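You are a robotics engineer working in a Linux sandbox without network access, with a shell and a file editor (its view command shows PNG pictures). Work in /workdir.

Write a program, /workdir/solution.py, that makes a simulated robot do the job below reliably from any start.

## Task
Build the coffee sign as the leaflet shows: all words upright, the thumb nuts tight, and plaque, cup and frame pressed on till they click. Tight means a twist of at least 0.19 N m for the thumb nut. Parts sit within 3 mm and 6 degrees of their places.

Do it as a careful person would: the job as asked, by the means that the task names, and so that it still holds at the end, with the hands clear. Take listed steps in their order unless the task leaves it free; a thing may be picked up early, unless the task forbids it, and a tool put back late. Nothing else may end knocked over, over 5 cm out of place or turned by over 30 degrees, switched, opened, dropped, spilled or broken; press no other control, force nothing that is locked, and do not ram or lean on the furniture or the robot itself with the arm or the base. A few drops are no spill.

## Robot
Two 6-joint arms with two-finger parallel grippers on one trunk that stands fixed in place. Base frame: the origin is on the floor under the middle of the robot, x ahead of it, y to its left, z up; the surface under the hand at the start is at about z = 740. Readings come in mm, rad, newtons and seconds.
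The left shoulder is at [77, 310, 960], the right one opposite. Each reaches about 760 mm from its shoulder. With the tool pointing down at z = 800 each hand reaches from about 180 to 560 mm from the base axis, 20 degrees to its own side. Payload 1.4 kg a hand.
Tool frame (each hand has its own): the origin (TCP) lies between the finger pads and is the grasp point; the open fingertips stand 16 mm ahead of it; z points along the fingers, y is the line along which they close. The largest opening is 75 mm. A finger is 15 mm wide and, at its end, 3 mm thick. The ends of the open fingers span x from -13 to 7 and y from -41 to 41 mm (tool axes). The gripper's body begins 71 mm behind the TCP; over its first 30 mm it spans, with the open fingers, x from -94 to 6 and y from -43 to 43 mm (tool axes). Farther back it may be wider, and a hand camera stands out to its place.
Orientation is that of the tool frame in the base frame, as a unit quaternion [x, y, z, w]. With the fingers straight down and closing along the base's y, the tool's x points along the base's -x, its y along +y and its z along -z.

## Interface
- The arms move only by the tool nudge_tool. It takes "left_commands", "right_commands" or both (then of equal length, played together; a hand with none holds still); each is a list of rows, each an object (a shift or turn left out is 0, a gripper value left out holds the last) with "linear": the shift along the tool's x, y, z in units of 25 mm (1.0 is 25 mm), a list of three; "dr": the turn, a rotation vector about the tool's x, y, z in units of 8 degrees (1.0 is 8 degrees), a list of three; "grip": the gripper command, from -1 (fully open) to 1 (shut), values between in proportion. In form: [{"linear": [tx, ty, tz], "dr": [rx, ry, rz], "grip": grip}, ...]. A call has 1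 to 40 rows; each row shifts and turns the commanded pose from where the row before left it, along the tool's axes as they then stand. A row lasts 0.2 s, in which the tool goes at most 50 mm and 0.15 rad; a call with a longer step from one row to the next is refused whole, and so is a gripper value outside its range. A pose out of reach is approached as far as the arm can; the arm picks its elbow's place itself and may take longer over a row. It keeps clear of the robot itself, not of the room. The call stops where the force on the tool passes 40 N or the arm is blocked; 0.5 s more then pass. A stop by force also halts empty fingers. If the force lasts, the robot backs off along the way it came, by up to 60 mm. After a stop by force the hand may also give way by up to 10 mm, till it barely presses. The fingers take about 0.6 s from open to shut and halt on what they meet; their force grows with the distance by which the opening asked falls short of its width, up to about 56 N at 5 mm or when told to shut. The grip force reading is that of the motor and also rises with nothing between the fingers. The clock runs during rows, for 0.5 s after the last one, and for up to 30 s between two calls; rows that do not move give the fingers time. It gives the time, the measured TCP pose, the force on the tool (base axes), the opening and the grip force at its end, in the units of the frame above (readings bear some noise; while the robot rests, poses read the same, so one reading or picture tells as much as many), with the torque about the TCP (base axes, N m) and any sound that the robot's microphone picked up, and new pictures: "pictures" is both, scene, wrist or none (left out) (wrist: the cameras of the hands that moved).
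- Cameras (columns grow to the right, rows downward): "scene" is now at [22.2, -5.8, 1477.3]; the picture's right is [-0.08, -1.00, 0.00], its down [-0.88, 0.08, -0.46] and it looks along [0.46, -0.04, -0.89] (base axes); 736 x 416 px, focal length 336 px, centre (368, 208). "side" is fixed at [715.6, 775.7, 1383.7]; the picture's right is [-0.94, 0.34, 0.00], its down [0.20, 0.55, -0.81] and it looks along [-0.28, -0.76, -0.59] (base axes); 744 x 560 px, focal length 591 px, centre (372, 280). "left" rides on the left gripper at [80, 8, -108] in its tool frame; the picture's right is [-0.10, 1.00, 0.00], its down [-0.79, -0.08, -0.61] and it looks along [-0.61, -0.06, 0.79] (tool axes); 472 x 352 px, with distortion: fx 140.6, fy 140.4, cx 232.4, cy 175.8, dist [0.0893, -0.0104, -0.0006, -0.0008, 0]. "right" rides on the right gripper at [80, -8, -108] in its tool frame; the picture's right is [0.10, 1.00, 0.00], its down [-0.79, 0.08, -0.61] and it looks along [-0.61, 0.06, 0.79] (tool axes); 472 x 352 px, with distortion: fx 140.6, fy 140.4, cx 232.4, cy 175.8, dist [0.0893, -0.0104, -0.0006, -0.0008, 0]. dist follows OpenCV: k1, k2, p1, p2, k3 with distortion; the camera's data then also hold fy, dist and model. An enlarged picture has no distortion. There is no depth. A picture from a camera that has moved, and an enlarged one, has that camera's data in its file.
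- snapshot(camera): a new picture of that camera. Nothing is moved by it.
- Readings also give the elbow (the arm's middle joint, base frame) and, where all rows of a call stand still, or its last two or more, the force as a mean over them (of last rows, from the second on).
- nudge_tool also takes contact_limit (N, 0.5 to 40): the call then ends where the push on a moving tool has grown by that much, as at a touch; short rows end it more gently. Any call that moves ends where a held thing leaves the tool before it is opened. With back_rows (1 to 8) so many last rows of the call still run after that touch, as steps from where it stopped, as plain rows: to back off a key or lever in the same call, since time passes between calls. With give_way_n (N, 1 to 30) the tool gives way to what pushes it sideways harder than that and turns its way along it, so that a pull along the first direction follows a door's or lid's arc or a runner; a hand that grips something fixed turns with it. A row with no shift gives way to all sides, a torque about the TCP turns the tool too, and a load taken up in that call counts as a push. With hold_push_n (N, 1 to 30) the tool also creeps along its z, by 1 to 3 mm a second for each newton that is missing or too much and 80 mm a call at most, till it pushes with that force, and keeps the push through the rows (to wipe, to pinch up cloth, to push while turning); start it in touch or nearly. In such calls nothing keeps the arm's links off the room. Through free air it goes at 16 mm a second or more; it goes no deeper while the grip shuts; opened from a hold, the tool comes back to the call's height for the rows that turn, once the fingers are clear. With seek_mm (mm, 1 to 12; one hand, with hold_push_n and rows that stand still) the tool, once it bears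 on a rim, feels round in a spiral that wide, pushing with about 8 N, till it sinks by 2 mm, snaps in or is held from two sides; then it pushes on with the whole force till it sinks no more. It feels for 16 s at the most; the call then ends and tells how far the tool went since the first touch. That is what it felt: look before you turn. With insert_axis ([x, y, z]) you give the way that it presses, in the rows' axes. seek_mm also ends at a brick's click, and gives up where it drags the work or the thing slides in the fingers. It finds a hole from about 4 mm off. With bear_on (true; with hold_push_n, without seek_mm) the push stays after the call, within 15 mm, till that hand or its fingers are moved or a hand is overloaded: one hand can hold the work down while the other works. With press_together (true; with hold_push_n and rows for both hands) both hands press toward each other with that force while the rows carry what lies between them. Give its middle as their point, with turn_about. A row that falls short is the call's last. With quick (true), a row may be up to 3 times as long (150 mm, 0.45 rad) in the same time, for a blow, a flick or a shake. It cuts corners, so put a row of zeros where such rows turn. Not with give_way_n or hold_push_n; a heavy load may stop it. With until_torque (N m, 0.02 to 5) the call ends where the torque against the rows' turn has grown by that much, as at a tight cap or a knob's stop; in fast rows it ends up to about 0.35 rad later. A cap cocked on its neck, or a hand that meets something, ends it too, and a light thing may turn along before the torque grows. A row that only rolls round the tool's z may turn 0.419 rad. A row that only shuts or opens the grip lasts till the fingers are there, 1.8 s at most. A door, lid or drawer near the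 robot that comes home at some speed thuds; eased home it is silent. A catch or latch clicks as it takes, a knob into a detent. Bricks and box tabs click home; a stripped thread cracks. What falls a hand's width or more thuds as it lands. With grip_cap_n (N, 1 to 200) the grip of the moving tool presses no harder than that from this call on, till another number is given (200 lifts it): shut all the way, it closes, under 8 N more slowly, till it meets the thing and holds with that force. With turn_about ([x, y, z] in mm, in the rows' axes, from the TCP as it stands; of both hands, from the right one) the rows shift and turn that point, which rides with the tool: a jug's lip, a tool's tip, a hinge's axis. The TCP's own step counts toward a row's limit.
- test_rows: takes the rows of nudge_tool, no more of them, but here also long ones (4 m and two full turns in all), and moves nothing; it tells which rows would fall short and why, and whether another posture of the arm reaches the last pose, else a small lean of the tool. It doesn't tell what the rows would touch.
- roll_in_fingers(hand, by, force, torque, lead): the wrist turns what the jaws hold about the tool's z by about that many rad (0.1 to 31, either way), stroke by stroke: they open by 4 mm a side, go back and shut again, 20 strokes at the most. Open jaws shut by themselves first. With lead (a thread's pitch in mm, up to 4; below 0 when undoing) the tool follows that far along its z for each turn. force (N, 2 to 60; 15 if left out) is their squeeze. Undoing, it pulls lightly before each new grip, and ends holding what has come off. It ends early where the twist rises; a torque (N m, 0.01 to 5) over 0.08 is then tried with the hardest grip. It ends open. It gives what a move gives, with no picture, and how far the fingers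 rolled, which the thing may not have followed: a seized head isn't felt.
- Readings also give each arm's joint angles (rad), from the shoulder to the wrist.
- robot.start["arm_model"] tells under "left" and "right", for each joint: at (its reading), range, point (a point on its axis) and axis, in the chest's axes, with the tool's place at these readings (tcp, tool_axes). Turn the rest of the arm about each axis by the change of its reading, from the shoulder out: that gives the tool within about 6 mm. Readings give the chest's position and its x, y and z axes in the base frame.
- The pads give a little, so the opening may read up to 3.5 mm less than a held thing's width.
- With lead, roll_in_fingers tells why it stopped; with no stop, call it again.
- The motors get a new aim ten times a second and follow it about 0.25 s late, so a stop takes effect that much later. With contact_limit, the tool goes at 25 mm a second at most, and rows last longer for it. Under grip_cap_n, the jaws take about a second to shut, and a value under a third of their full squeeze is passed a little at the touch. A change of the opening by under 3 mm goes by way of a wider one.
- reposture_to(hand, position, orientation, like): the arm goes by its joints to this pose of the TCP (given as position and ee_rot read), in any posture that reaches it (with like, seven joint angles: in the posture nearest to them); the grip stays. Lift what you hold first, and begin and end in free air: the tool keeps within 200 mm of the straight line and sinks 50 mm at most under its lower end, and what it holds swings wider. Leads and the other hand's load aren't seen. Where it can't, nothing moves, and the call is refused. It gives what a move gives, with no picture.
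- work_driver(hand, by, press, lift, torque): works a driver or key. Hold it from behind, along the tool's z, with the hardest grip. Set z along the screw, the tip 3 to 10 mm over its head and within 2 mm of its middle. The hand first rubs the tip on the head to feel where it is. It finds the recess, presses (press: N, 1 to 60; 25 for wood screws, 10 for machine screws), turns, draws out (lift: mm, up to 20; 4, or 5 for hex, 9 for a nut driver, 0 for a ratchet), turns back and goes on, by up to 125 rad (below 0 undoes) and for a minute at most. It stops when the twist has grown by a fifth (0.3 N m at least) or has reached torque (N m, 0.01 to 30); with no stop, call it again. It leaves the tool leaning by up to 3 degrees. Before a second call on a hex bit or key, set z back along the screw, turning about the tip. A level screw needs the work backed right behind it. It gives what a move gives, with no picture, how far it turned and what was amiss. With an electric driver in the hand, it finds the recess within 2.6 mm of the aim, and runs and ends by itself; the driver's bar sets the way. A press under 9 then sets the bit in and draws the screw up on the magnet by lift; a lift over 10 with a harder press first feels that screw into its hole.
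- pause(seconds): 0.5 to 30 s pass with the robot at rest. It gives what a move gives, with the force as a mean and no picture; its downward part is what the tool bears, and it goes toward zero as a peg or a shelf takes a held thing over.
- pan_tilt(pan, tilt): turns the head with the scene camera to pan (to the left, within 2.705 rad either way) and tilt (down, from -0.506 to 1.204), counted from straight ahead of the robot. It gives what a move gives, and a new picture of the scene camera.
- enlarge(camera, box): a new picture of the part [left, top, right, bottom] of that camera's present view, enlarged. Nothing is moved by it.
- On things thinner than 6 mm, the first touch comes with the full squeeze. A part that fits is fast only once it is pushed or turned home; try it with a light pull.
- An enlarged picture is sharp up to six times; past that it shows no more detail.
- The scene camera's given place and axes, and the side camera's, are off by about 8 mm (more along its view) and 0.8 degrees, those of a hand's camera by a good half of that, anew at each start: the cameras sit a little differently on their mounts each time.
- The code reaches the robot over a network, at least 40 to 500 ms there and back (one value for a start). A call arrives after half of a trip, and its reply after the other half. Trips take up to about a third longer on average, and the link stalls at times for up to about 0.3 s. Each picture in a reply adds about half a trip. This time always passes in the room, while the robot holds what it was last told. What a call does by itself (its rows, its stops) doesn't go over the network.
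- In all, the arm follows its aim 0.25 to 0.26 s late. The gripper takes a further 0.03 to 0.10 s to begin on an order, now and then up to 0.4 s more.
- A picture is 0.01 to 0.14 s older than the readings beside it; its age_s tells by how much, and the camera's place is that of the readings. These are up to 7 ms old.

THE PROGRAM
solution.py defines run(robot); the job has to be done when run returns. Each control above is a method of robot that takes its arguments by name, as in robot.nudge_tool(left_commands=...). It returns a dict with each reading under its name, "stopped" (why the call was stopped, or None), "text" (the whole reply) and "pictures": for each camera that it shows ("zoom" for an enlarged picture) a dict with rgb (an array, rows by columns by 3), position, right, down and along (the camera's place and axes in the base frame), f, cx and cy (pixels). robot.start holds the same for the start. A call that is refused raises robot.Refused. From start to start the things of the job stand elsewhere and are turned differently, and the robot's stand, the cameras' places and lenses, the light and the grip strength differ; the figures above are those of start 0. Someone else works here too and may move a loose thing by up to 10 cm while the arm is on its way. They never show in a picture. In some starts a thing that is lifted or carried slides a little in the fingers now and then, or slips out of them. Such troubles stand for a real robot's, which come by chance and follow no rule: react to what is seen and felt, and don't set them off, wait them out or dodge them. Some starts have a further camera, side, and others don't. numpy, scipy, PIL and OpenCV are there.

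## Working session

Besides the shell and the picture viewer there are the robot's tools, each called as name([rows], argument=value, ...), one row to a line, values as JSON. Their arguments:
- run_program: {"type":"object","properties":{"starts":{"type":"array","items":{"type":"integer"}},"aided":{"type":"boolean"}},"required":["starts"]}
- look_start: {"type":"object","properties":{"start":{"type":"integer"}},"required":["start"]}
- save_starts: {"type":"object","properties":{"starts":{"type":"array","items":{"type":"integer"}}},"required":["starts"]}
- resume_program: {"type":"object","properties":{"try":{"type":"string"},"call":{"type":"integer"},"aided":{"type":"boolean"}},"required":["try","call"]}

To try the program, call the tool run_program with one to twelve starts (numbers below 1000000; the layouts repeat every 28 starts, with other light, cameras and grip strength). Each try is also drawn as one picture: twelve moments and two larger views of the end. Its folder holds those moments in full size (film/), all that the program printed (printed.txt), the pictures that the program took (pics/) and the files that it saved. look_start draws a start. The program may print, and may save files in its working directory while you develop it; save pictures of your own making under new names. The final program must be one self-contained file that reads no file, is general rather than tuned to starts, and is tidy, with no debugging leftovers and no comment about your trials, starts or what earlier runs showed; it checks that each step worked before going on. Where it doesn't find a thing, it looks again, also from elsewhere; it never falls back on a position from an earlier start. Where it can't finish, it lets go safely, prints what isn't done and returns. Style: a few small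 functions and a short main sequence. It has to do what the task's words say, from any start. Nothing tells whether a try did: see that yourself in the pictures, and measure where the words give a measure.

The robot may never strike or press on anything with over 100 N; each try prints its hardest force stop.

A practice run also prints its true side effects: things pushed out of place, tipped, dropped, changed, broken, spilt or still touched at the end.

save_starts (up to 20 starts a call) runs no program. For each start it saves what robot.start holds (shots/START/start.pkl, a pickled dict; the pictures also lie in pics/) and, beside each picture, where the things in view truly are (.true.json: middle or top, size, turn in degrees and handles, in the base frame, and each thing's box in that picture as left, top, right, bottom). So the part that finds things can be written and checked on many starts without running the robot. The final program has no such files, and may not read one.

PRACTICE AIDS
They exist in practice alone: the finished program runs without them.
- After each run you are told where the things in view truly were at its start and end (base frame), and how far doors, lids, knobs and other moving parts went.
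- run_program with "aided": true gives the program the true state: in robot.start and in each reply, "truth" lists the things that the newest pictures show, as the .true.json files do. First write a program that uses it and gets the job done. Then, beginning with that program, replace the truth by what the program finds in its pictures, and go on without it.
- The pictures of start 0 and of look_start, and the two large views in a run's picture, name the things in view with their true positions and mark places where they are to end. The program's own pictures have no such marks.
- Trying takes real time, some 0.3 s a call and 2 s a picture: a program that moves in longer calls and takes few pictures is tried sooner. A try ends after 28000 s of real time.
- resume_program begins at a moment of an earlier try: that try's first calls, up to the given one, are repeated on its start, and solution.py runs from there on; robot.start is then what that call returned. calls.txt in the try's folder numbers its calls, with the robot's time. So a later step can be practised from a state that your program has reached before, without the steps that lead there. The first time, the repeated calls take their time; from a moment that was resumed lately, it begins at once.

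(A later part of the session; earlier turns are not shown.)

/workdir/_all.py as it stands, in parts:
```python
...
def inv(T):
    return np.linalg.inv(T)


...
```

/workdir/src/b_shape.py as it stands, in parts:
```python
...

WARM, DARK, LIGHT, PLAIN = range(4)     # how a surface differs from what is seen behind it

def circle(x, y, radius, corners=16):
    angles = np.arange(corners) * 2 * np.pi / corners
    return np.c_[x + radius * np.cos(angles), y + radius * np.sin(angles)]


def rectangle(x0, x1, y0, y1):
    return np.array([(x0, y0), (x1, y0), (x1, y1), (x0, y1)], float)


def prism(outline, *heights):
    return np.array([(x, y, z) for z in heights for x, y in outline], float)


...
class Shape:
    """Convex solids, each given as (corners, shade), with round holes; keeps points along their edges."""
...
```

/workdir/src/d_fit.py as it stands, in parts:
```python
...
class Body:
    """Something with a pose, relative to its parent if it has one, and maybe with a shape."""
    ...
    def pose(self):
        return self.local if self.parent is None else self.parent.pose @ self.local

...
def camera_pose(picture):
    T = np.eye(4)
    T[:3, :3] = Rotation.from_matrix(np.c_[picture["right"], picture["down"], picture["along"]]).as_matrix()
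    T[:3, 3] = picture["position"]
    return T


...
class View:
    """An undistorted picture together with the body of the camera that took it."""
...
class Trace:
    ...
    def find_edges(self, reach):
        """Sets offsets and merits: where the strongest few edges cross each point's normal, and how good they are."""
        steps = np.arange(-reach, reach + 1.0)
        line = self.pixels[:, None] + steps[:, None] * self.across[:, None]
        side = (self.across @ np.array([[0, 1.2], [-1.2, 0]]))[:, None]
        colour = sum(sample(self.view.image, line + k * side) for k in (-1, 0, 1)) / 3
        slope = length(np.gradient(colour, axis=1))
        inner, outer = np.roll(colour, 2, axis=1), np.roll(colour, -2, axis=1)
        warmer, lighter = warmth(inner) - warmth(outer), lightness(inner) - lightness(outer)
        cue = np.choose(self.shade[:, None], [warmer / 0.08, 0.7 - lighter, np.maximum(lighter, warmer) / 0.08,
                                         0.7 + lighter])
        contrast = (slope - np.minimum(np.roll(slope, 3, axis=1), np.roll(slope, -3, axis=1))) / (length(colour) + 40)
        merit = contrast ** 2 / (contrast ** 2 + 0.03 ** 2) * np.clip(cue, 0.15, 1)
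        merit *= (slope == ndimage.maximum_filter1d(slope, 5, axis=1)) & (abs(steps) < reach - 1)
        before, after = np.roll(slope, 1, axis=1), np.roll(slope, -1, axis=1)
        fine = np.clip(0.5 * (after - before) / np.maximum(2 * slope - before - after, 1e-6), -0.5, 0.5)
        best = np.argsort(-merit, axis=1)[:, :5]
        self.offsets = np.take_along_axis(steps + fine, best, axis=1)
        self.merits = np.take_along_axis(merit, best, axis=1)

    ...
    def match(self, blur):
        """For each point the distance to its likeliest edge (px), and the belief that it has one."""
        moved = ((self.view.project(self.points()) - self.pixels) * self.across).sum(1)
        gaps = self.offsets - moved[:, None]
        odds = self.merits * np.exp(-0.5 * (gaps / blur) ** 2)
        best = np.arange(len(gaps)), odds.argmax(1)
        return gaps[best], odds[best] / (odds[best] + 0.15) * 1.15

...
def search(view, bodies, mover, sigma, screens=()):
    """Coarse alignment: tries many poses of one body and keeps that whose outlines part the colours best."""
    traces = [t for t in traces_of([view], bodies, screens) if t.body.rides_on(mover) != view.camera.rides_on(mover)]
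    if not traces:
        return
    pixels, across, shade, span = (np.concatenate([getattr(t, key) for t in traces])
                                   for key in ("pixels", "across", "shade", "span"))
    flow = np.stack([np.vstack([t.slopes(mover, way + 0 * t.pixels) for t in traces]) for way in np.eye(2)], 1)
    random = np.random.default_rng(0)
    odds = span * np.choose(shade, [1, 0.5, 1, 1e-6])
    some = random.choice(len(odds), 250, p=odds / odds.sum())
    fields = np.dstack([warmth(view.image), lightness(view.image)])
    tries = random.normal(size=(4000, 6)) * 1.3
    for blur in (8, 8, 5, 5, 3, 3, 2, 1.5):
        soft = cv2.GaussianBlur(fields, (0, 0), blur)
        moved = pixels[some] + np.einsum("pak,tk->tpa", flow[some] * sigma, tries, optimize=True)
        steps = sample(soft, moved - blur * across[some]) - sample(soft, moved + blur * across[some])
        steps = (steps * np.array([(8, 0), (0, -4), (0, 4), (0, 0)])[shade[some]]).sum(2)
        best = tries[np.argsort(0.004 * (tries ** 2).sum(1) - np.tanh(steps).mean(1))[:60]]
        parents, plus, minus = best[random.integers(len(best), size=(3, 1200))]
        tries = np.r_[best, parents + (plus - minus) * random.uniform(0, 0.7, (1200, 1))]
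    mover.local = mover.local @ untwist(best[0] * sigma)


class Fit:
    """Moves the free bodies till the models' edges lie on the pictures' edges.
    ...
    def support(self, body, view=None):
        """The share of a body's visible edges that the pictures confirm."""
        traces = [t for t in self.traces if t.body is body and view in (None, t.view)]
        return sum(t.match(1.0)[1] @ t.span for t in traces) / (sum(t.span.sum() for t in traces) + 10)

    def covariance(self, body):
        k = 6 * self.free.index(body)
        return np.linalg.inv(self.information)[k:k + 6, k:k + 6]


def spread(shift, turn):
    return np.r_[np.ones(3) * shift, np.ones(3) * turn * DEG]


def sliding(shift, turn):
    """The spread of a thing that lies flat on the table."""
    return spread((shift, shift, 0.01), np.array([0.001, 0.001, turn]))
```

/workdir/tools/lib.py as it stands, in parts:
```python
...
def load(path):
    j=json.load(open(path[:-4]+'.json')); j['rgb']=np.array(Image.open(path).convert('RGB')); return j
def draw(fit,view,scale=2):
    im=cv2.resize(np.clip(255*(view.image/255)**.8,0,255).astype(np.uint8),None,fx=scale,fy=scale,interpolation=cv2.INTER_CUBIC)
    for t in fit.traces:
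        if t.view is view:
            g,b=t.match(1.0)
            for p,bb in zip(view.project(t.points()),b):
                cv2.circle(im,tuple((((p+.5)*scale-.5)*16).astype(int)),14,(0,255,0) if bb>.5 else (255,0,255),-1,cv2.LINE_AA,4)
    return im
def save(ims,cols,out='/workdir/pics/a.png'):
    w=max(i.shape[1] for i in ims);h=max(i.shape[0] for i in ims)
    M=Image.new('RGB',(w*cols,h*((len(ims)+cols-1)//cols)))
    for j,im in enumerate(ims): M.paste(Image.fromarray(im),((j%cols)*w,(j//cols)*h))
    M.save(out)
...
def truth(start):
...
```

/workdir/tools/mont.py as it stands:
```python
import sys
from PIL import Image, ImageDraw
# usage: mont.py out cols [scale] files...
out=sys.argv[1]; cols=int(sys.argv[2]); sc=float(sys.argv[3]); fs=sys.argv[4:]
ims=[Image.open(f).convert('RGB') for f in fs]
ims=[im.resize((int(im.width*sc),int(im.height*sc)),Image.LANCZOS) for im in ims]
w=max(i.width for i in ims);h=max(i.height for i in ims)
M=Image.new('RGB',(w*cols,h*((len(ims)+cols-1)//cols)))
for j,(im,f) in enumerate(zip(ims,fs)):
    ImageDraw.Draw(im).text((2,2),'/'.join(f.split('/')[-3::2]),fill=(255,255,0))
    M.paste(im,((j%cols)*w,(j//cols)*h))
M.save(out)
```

run_program(starts=[0,10])

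```text
start 0: the program ran to its end; ended at 221 s after 157 calls; force stops 0; side effects: none; picture: runs/006_start0/film.png
truly, at the start (base frame, mm): sign board middle [504.0, -41.0, 758.0], turned -84.0 degrees; letter tag middle [472.0, 178.0, 745.0], turned 100.0 degrees; letter tag middle [477.0, 365.0, 745.0], turned -151.0 degrees; letter tag middle [508.0, 260.0, 745.0], turned -89.0 degrees; long frame rail middle [471.0, -235.0, 747.0], turned 2.0 degrees; short frame rail middle [437.0, -382.0, 747.0], turned -93.0 degrees; long frame rail middle [476.0, -451.0, 747.0], turned -177.0 degrees; short frame rail middle [589.0, -343.0, 747.0], turned -90.0 degrees; word plaque middle [314.0, 98.0, 747.0], turned 99.0 degrees; cup ornament middle [301.0, -159.0, 747.0], turned -76.0 degrees; thumb nut middle [373.0, 140.0, 747.0], turned -177.0 degrees; thumb nut middle [394.0, 359.0, 747.0], turned 174.0 degrees; thumb nut middle [714.0, 333.0, 747.0], turned -5.0 degrees
truly, at the end (base frame, mm): sign board middle [504.0, -41.0, 758.0], turned -84.0 degrees; letter tag middle [472.0, 178.0, 745.0], turned 100.0 degrees; letter tag middle [477.0, 365.0, 745.0], turned -151.0 degrees; letter tag middle [508.0, 260.0, 745.0], turned -89.0 degrees; long frame rail middle [471.0, -235.0, 747.0], turned 2.0 degrees; short frame rail middle [437.0, -382.0, 747.0], turned -93.0 degrees; long frame rail middle [476.0, -451.0, 747.0], turned -177.0 degrees; short frame rail middle [589.0, -343.0, 747.0], turned -90.0 degrees; word plaque middle [314.0, 98.0, 747.0], turned 99.0 degrees; cup ornament middle [301.0, -159.0, 747.0], turned -76.0 degrees; thumb nut middle [373.0, 140.0, 747.0], turned -177.0 degrees; thumb nut middle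 [394.0, 359.0, 747.0], turned 174.0 degrees; thumb nut middle [714.0, 333.0, 747.0], turned -5.0 degrees
  3.000e-03] None
left 6 [-0.452 -0.861 -0.596  0.003 -0.001 -0.005] None
left 6 [ 2.150e-01  1.749e+00 -5.920e-01 -9.000e-03  3.000e-03  1.000e-03] None
left 3 [ 1.799 -0.192  0.8    0.006  0.009  0.004] None
left 8 [-2.667e+00  7.600e-02 -1.320e-01  2.000e-03 -1.300e-02  6.000e-03] None
left 7 [ 2.058 -0.731  1.637 -0.     0.007 -0.006] None
left 6 [-0.126  0.758  0.236 -0.002 -0.005 -0.005] None
left 21 [-1.292  1.337  1.628 -0.003 -0.005  0.008] None
left 5 [ 0.666  0.075 -0.272  0.006  0.002  0.007] None
left 19 [-0.024  1.243 -0.704 -0.005  0.006 -0.004] None
left 10 [0.09  0.934 1.939 0.003 0.005 0.008] None
left 4 [-0.871  0.356  0.017 -0.008 -0.004  0.002] None
left 15 [-3.310e-01 -2.039e+00  1.348e+00  6.000e-03 -1.000e-03 -5.000e-03] None
left 13 [-0.963  0.1   -0.723 -0.001 -0.01   0.006] None
left 1 [ 0.317  0.4    1.058 -0.006 -0.006  0.005] None
left 1 [ 6.710e-01  5.000e-01  1.803e+00 -6.000e-03 -0.000e+00 -1.000e-03] None
left 1 [-1.569  0.1   -0.192 -0.002 -0.008  0.002] None
left 1 [-1.55e+00  7.00e-01 -9.40e-02 -1.00e-03 -8.00e-03  6.00e-03] None
left 1 [-1.078  0.5    0.219  0.    -0.01   0.002] None
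left 1 [-1.432  0.2   -0.016  0.    -0.01   0.   ] None
left 1 [ 6.130e-01  9.000e-01  2.018e+00 -6.000e-03  2.000e-03  3.000e-03] None
left 1 [ 5.750e-01  1.900e+00  2.332e+00 -8.000e-03  2.000e-03  5.000e-03] None
left 1 [-0.882  1.1    0.179 -0.004 -0.002  0.004] None
left 1 [-1.021e+00  8.000e-01 -5.070e-01 -1.000e-03 -4.000e-03  6.000e-03] None
left 1 [-6.010e-01  1.100e+00  2.571e+00 -4.000e-03 -2.000e-03  4.000e-03] None
left 1 [-6.990e-01  9.000e-01  2.591e+00 -2.000e-03 -4.000e-03  4.000e-03] None
left 21 [-1.179 -0.316  1.7   -0.006 -0.002 -0.004] None
0.4978974213631431 [ 0.73657569  0.23579178  0.79551447 -2.60210258  0.83422064  0.55850536]
right 24 [-0.042 -0.498 -0.6    0.001  0.008  0.006] None
0.4978974213631431 [ 0.73657569  0.23579178  0.79551447 -2.60210258  0.83422064  0.55850536]
right 1 [-0.625  0.435  0.     0.001  0.001  0.002] None
0.5062178105308224 [ 0.62921931  0.41850932  0.60447654 -2.59378219  0.94157701 -1.01229097]
right 11 [ 0.276 -0.064  0.4   -0.001 -0.006 -0.004] None
0.5062178105308224 [ 0.62921931  0.41850932  0.60447654 -2.59378219  0.94157701 -1.01229097]
right 1 [ 0.583  0.011  0.5   -0.001 -0.003 -0.003] None
-0.07930168743308208 [ 0.76571148  0.43306918  0.89115034 -2.89501585  0.80508484  2.12930169]
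-0.07930168743308208 [ 0.76571148  0.43306918  0.89115034 -2.89501585  0.80508484  2.12930169]

start 10: the program ran to its end; ended at 232 s after 157 calls; force stops 0; side effects: none; picture: runs/006_start10/film.png
truly, at the start (base frame, mm): sign board middle [557.0, 72.0, 758.0], turned -93.0 degrees; letter tag middle [554.0, 267.0, 745.0], turned -95.0 degrees; letter tag middle [704.0, 435.0, 745.0], turned 156.0 degrees; letter tag middle [550.0, 357.0, 745.0], turned -106.0 degrees; long frame rail middle [535.0, -114.0, 747.0], turned 8.0 degrees; short frame rail middle [334.0, -52.0, 747.0], turned -17.0 degrees; long frame rail middle [503.0, -189.0, 747.0], turned 5.0 degrees; short frame rail middle [535.0, -340.0, 747.0], turned 99.0 degrees; word plaque middle [410.0, 264.0, 747.0], turned 178.0 degrees; cup ornament middle [470.0, -243.0, 747.0], turned -179.0 degrees; thumb nut middle [341.0, 488.0, 747.0], turned -24.0 degrees; thumb nut middle [366.0, 94.0, 747.0], turned -68.0 degrees; thumb nut middle [417.0, 335.0, 747.0], turned 23.0 degrees; partition wall middle [431.0, -443.0, 783.0], turned -90.0 degrees; end wall middle [486.0, -443.0, 787.0], turned -90.0 degrees; porch railing middle [431.0, -557.0, 767.0], turned -90.0 degrees
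truly, at the end (base frame, mm): sign board middle [557.0, 72.0, 758.0], turned -93.0 degrees; letter tag middle [554.0, 267.0, 745.0], turned -95.0 degrees; letter tag middle [704.0, 435.0, 745.0], turned 156.0 degrees; letter tag middle [550.0, 357.0, 745.0], turned -106.0 degrees; long frame rail middle [535.0, -114.0, 747.0], turned 8.0 degrees; short frame rail middle [334.0, -52.0, 747.0], turned -17.0 degrees; long frame rail middle [503.0, -189.0, 747.0], turned 5.0 degrees; short frame rail middle [535.0, -340.0, 747.0], turned 99.0 degrees; word plaque middle [410.0, 264.0, 747.0], turned 178.0 degrees; cup ornament middle [470.0, -243.0, 747.0], turned -179.0 degrees; thumb nut middle [341.0, 488.0, 747.0], turned -24.0 degrees; thumb nut middle [366.0, 94.0, 747.0], turned -68.0 degrees; thumb nut middle [417.0, 335.0, 747.0], turned 23.0 degrees
007] None
left 3 [ 2.174e+00 -1.631e+00  1.372e+00  2.000e-03  9.000e-03  2.000e-03] None
left 8 [-1.291e+00  1.129e+00 -5.400e-01  3.000e-03 -1.000e-03  2.000e-03] None
left 7 [ 2.510e+00 -1.985e+00  1.019e+00  2.000e-03  8.000e-03 -7.000e-03] None
left 6 [ 0.37   0.568  1.321  0.004 -0.002 -0.003] None
left 21 [-1.637  2.628  1.755 -0.005 -0.005  0.005] None
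left 5 [-0.544  0.357  0.841  0.     0.002  0.003] None
left 19 [ 1.26  -0.469  0.122 -0.005  0.006 -0.003] None
left 10 [ 5.800e-02  1.819e+00  9.310e-01 -1.000e-03  4.000e-03  0.000e+00] None
left 4 [-9.780e-01  3.121e+00 -2.643e+00 -8.000e-03 -2.000e-03  4.000e-03] None
left 15 [-0.151 -1.28   1.99   0.007 -0.004 -0.01 ] None
left 13 [-2.119  1.2   -0.387  0.    -0.006  0.   ] None
left 1 [ 3.380e-01  1.600e+00  1.666e+00 -6.000e-03  4.000e-03 -1.000e-03] None
left 1 [ 0.771  2.2    2.293 -0.007  0.004 -0.007] None
left 1 [-0.763  1.3    0.767 -0.    -0.002 -0.004] None
left 1 [-1.509  1.9    0.612  0.    -0.004  0.   ] None
left 1 [-1.116  2.2    0.532 -0.    -0.004 -0.004] None
left 1 [-1.02e+00  1.60e+00  3.00e-03  1.00e-03 -6.00e-03 -6.00e-03] None
left 1 [-0.918  1.9    1.512 -0.004  0.002 -0.004] None
left 1 [ 3.790e-01  3.200e+00  2.372e+00 -6.000e-03  4.000e-03  1.000e-03] None
left 1 [-6.26e-01  2.60e+00  4.33e-01 -4.00e-03  2.00e-03  0.00e+00] None
left 1 [-1.335e+00  2.200e+00 -5.460e-01 -2.000e-03 -0.000e+00  0.000e+00] None
left 1 [-6.010e-01  2.000e+00  2.571e+00 -2.000e-03 -0.000e+00  0.000e+00] None
left 1 [ 1.880e-01  2.100e+00  4.451e+00 -4.000e-03  2.000e-03  0.000e+00] None
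left 21 [ 3.080e-01  2.016e+00  1.100e+00 -3.000e-03 -2.000e-03 -8.000e-03] None
0.4978974213631431 [ 0.73657569  0.23579178  0.79551447 -2.60210258  0.83422064  0.55850536]
right 24 [ 1.982 -1.474 -1.2    0.006  0.008  0.009] None
0.4978974213631431 [ 0.73657569  0.23579178  0.79551447 -2.60210258  0.83422064  0.55850536]
right 1 [ 2.056e+00 -8.380e-01 -1.100e+00  2.000e-03  4.000e-03  2.000e-03] None
0.5062178105308224 [ 0.62921931  0.41850932  0.60447654 -2.59378219  0.94157701 -1.01229097]
right 11 [ 0.562 -0.71   0.4    0.003 -0.006 -0.005] None
0.5062178105308224 [ 0.62921931  0.41850932  0.60447654 -2.59378219  0.94157701 -1.01229097]
right 1 [ 3.280e-01 -1.092e+00  1.000e-01 -1.000e-03 -3.000e-03 -0.000e+00] None
-0.07930168743308208 [ 0.76571148  0.43306918  0.89115034 -2.89501585  0.80508484  2.12930169]
-0.07930168743308208 [ 0.76571148  0.43306918  0.89115034 -2.89501585  0.80508484  2.12930169]
```

```bash
cd /workdir; d=runs/006_start0; head -30 $d/printed.txt; python3 tools/mont.py pics/a.png 2 1 $(ls $d/pics/*zoom.png | tail -8)
```

```text
left 9 [ 0.316 -0.009  0.4   -0.002  0.006  0.006] None
right 13 [-1.623  0.367  0.     0.003 -0.002 -0.002] None
right 13 [ 6.250e-01 -6.600e-01 -3.025e+00  4.000e-03 -0.000e+00 -1.000e-03] None
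right 6 [ 6.030e-01  7.220e-01 -2.072e+00 -5.000e-03 -1.000e-03 -5.000e-03] None
right 5 [ 3.110e-01 -6.520e-01  1.691e+00  5.000e-03 -1.000e-03 -7.000e-03] None
right 14 [ 5.760e-01  3.004e+00  7.380e-01 -1.100e-02 -2.000e-03  7.000e-03] None
right 3 [ 1.175  1.252 -0.748 -0.002  0.007 -0.003] None
right 5 [-0.128  1.404  0.722 -0.005 -0.002 -0.007] None
right 5 [-1.377e+00 -8.680e-01 -2.637e+00  9.000e-03 -1.000e-03 -7.000e-03] None
right 6 [ 2.647  0.718  0.179 -0.005  0.011  0.004] None
right 10 [ 2.598 -0.525 -0.868 -0.003  0.006 -0.01 ] None
right 5 [-0.364  1.349 -1.034 -0.007  0.003 -0.006] None
right 7 [-0.369 -0.777  0.508  0.005 -0.005  0.002] None
right 12 [-1.525e+00  3.290e-01 -9.730e-01 -1.000e-03 -5.000e-03  1.000e-03] None
right 17 [ 9.39e-01 -2.54e+00  8.44e-01  9.00e-03 -1.00e-03 -8.00e-03] None
right 6 [ 0.316 -1.278  0.007  0.008  0.007  0.007] None
right 6 [ 0.811  0.61  -1.349 -0.008 -0.002 -0.007] None
right 7 [ 0.668  2.029 -0.97  -0.007 -0.005  0.006] None
right 7 [ 2.557 -1.578  1.948  0.012  0.004  0.005] None
right 7 [-0.223  2.054 -0.144 -0.008 -0.006  0.006] None
right 9 [ 1.267  1.827  0.815 -0.003  0.004  0.004] None
right 19 [ 0.783 -0.456 -0.426 -0.003  0.002 -0.008] None
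right 3 [ 0.326 -1.544  2.979  0.012 -0.006  0.005] None
right 20 [-0.087  1.863  1.536 -0.007 -0.002  0.008] None
right 12 [ 0.215  0.8   -0.452 -0.006 -0.004 -0.003] None
right 1 [ 0.156  0.4   -0.236 -0.007 -0.002 -0.005] None
right 1 [-0.63   1.1   -1.097 -0.009 -0.004 -0.005] None
right 1 [ 2.477  0.3    2.151 -0.     0.006 -0.004] None
right 1 [ 2.005e+00  3.000e-01  1.838e+00  2.000e-03  8.000e-03 -0.000e+00] None
right 1 [ 0.449  1.4   -0.805 -0.006 -0.002  0.003] None
```

View /workdir/pics/a.png

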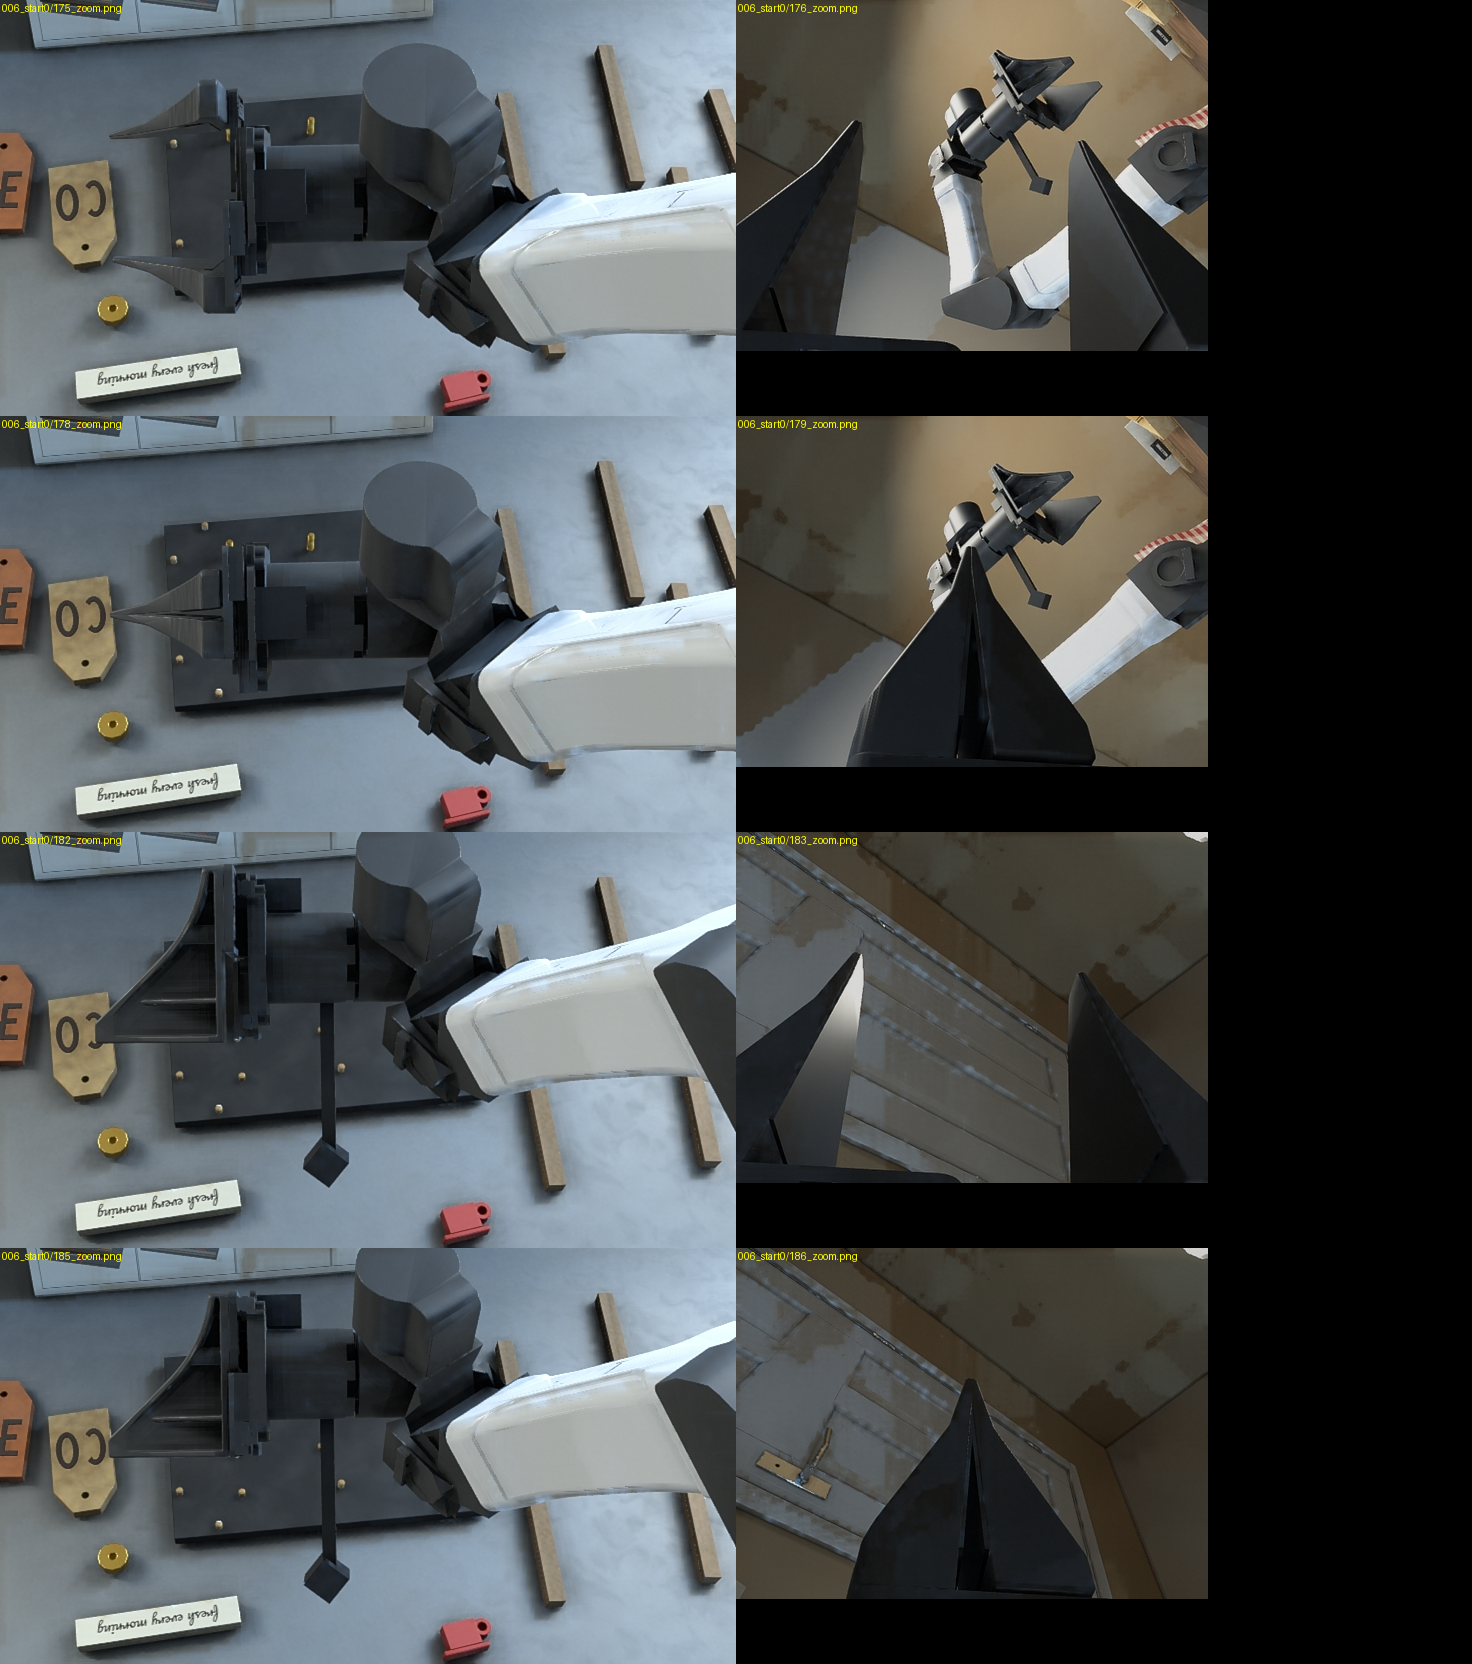

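```bash
cd /workdir; cat >> src/f_kin.py <<'E'
def finger_shapes(sign):
    """A finger's tip and the rest of it, with the pad at y = 0."""
    def solid(*levels):
        return np.vstack([prism(rectangle(back, 6.5, 0, sign * thick), z) for z, back, thick in levels]), FINGER
    return (Shape([solid((16, -4, 2.2), (-2, -21, 5.5))], spacing=1.0),
            Shape([solid((-2, -22, 6.5), (-42, -66, 31)), solid((-40, -93, 32), (-71, -93, 32))], spacing=9.0))


FINGERS = {sign: finger_shapes(sign) for sign in (-1, 1)}
PALM = Shape([(prism(rectangle(-94, 6, -46, 46), -56, -100), DARK), (prism(circle(-44, 0, 32, 8), -100, -170), DARK)],
             spacing=9.0)
STALK = Shape([(prism(rectangle(62, 102, -22, 22), -90, -130), DARK), (prism(rectangle(-20, 70, -12, 12), -100, -118), DARK)],
              spacing=9.0)


E
sed -i 's/^WARM, DARK, LIGHT, PLAIN = range(4) /WARM, DARK, LIGHT, PLAIN, FINGER = range(5) /' src/b_shape.py
python3 - <<'E'
s=open('/workdir/src/d_fit.py').read()
s=s.replace("0.7 + lighter])","0.7 + lighter, -lighter / 0.1])").replace("[1, 0.5, 1, 1e-6]","[1, 1, 1, 1e-6, 1]").replace("(0, 4), (0, 0)])","(0, 4), (0, 0), (0, -3)])")
open('/workdir/src/d_fit.py','w').write(s)
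E
cat > exp/t4.py <<'E'
exec(open('/workdir/tools/lib.py').read())
rd=lambda r,h:pose(r[h+'_position'],Rotation.from_quat(r[h+'_ee_rot']).as_rotvec())
OUT={}; ims=[]
for st in (0,10):
    bodies=truth(st)
    pics=[load(f) for f in sorted(glob.glob(f'runs/005_start{st}/pics/*zoom.png'))]
    cam=Body(camera_pose(pics[0])); views=[View(p,cam) for p in pics]
    Fit(views,bodies,{cam:spread(8,.8)},reach=40); Fit(views,bodies,{cam:spread(8,.8),**{b:sliding(.5,.5) for b in bodies}},reach=5)
    L=pickle.load(open(f'runs/006_start{st}/log.pkl','rb'))
    for h in ('right','left'):
        out=[]; M=[]
        for hh,T,r,p in L:
            if hh!=h: continue
            R=rd(r,h); tool=Body(R.copy()); cam=Body(inv(R)@camera_pose(p),parent=tool); v=View(p,cam); m0=cam.local
            tips=[Body(pose((0,s*r[h+'_opening']/2,0)),FINGERS[s][0],tool) for s in (-1,1)]
            rest=[Body(t.local,FINGERS[s][1],tool) for s,t in zip((-1,1),tips)]+[Body(np.eye(4),PALM,tool)]
            search(v,tips,cam,spread(4,.01)); f=Fit([v],tips,{cam:spread(4,.01)},rest,reach=4); M.append(np.r_[(cam.local-m0)[:3,3],f.support(tips[0]),f.support(tips[1])])
            if len(M) in (2,5): ims.append(draw(f,v,4)[700:1150,550:1350])
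            cam.local=m0
            search(v,bodies,cam,spread(9,2.5),tips+rest); search(v,bodies,cam,spread(4,1.5),tips+rest)
            f=Fit([v],bodies,{cam:spread(8,3)},tips+rest,reach=6)
            sup=sum(t.match(1.)[1]@t.span for t in f.traces)/sum(t.span.sum() for t in f.traces)
            out.append(dict(T=T,R=R,m0=m0,C0=camera_pose(p),C=cam.pose,cov=f.covariance(cam),sup=sup,F=r[h+'_ft_force'],Tq=r[h+'_ft_torque']))
        M=np.array(M); print(st,h,'mount',np.median(M,0),np.median(abs(M-np.median(M,0)),0)); print(np.array([o['sup'] for o in out]))
        OUT[st,h]=out
pickle.dump(OUT,open('exp/cal.pkl','wb')); save(ims,2)
E
time python3 exp/t4.py
```

```text
0 right mount [-3.75 -1.72  4.38  0.8   0.68] [0.95 0.88 0.63 0.02 0.18]
[0.81 0.82 0.83 0.84 0.86 0.87 0.8  0.8  0.81 0.89 0.84 0.92 0.81 0.73 0.83 0.89 0.82 0.86 0.87 0.83 0.81 0.83 0.79 0.8  0.81 0.8  0.81 0.8  0.8  0.8  0.8  0.78 0.8  0.8  0.79]
0 left mount [ 2.32 -0.56 -0.06  0.81  0.67] [0.75 0.42 0.44 0.02 0.15]
[0.89 0.81 0.85 0.83 0.83 0.92 0.82 0.89 0.9  0.89 0.88 0.93 0.88 0.89 0.87 0.89 0.9  0.89 0.87 0.82 0.87 0.82 0.85 0.85 0.83 0.85 0.85 0.85 0.86 0.85 0.84 0.85 0.85 0.86 0.85]
10 right mount [ 2.71  3.89 -0.99  0.78  0.41] [4.21 1.6  2.94 0.03 0.33]
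[0.84 0.85 0.8  0.87 0.82 0.83 0.86 0.86 0.79 0.83 0.82 0.83 0.74 0.82 0.82 0.79 0.77 0.84 0.87 0.82 0.89 0.83 0.77 0.77 0.78 0.77 0.77 0.77 0.76 0.77 0.77 0.76 0.77 0.77 0.76]
10 left mount [ 0.56  3.26 -0.82  0.67  0.32] [5.85 2.95 7.04 0.12 0.23]
[0.85 0.86 0.79 0.83 0.76 0.86 0.84 0.77 0.89 0.78 0.76 0.84 0.82 0.8  0.79 0.92 0.87 0.83 0.9  0.8  0.76 0.75 0.77 0.77 0.78 0.78 0.76 0.76 0.78 0.78 0.77 0.78 0.78 0.77 0.78]
real	1m42.552s
user	3m12.846s
sys	0m4.061s
```

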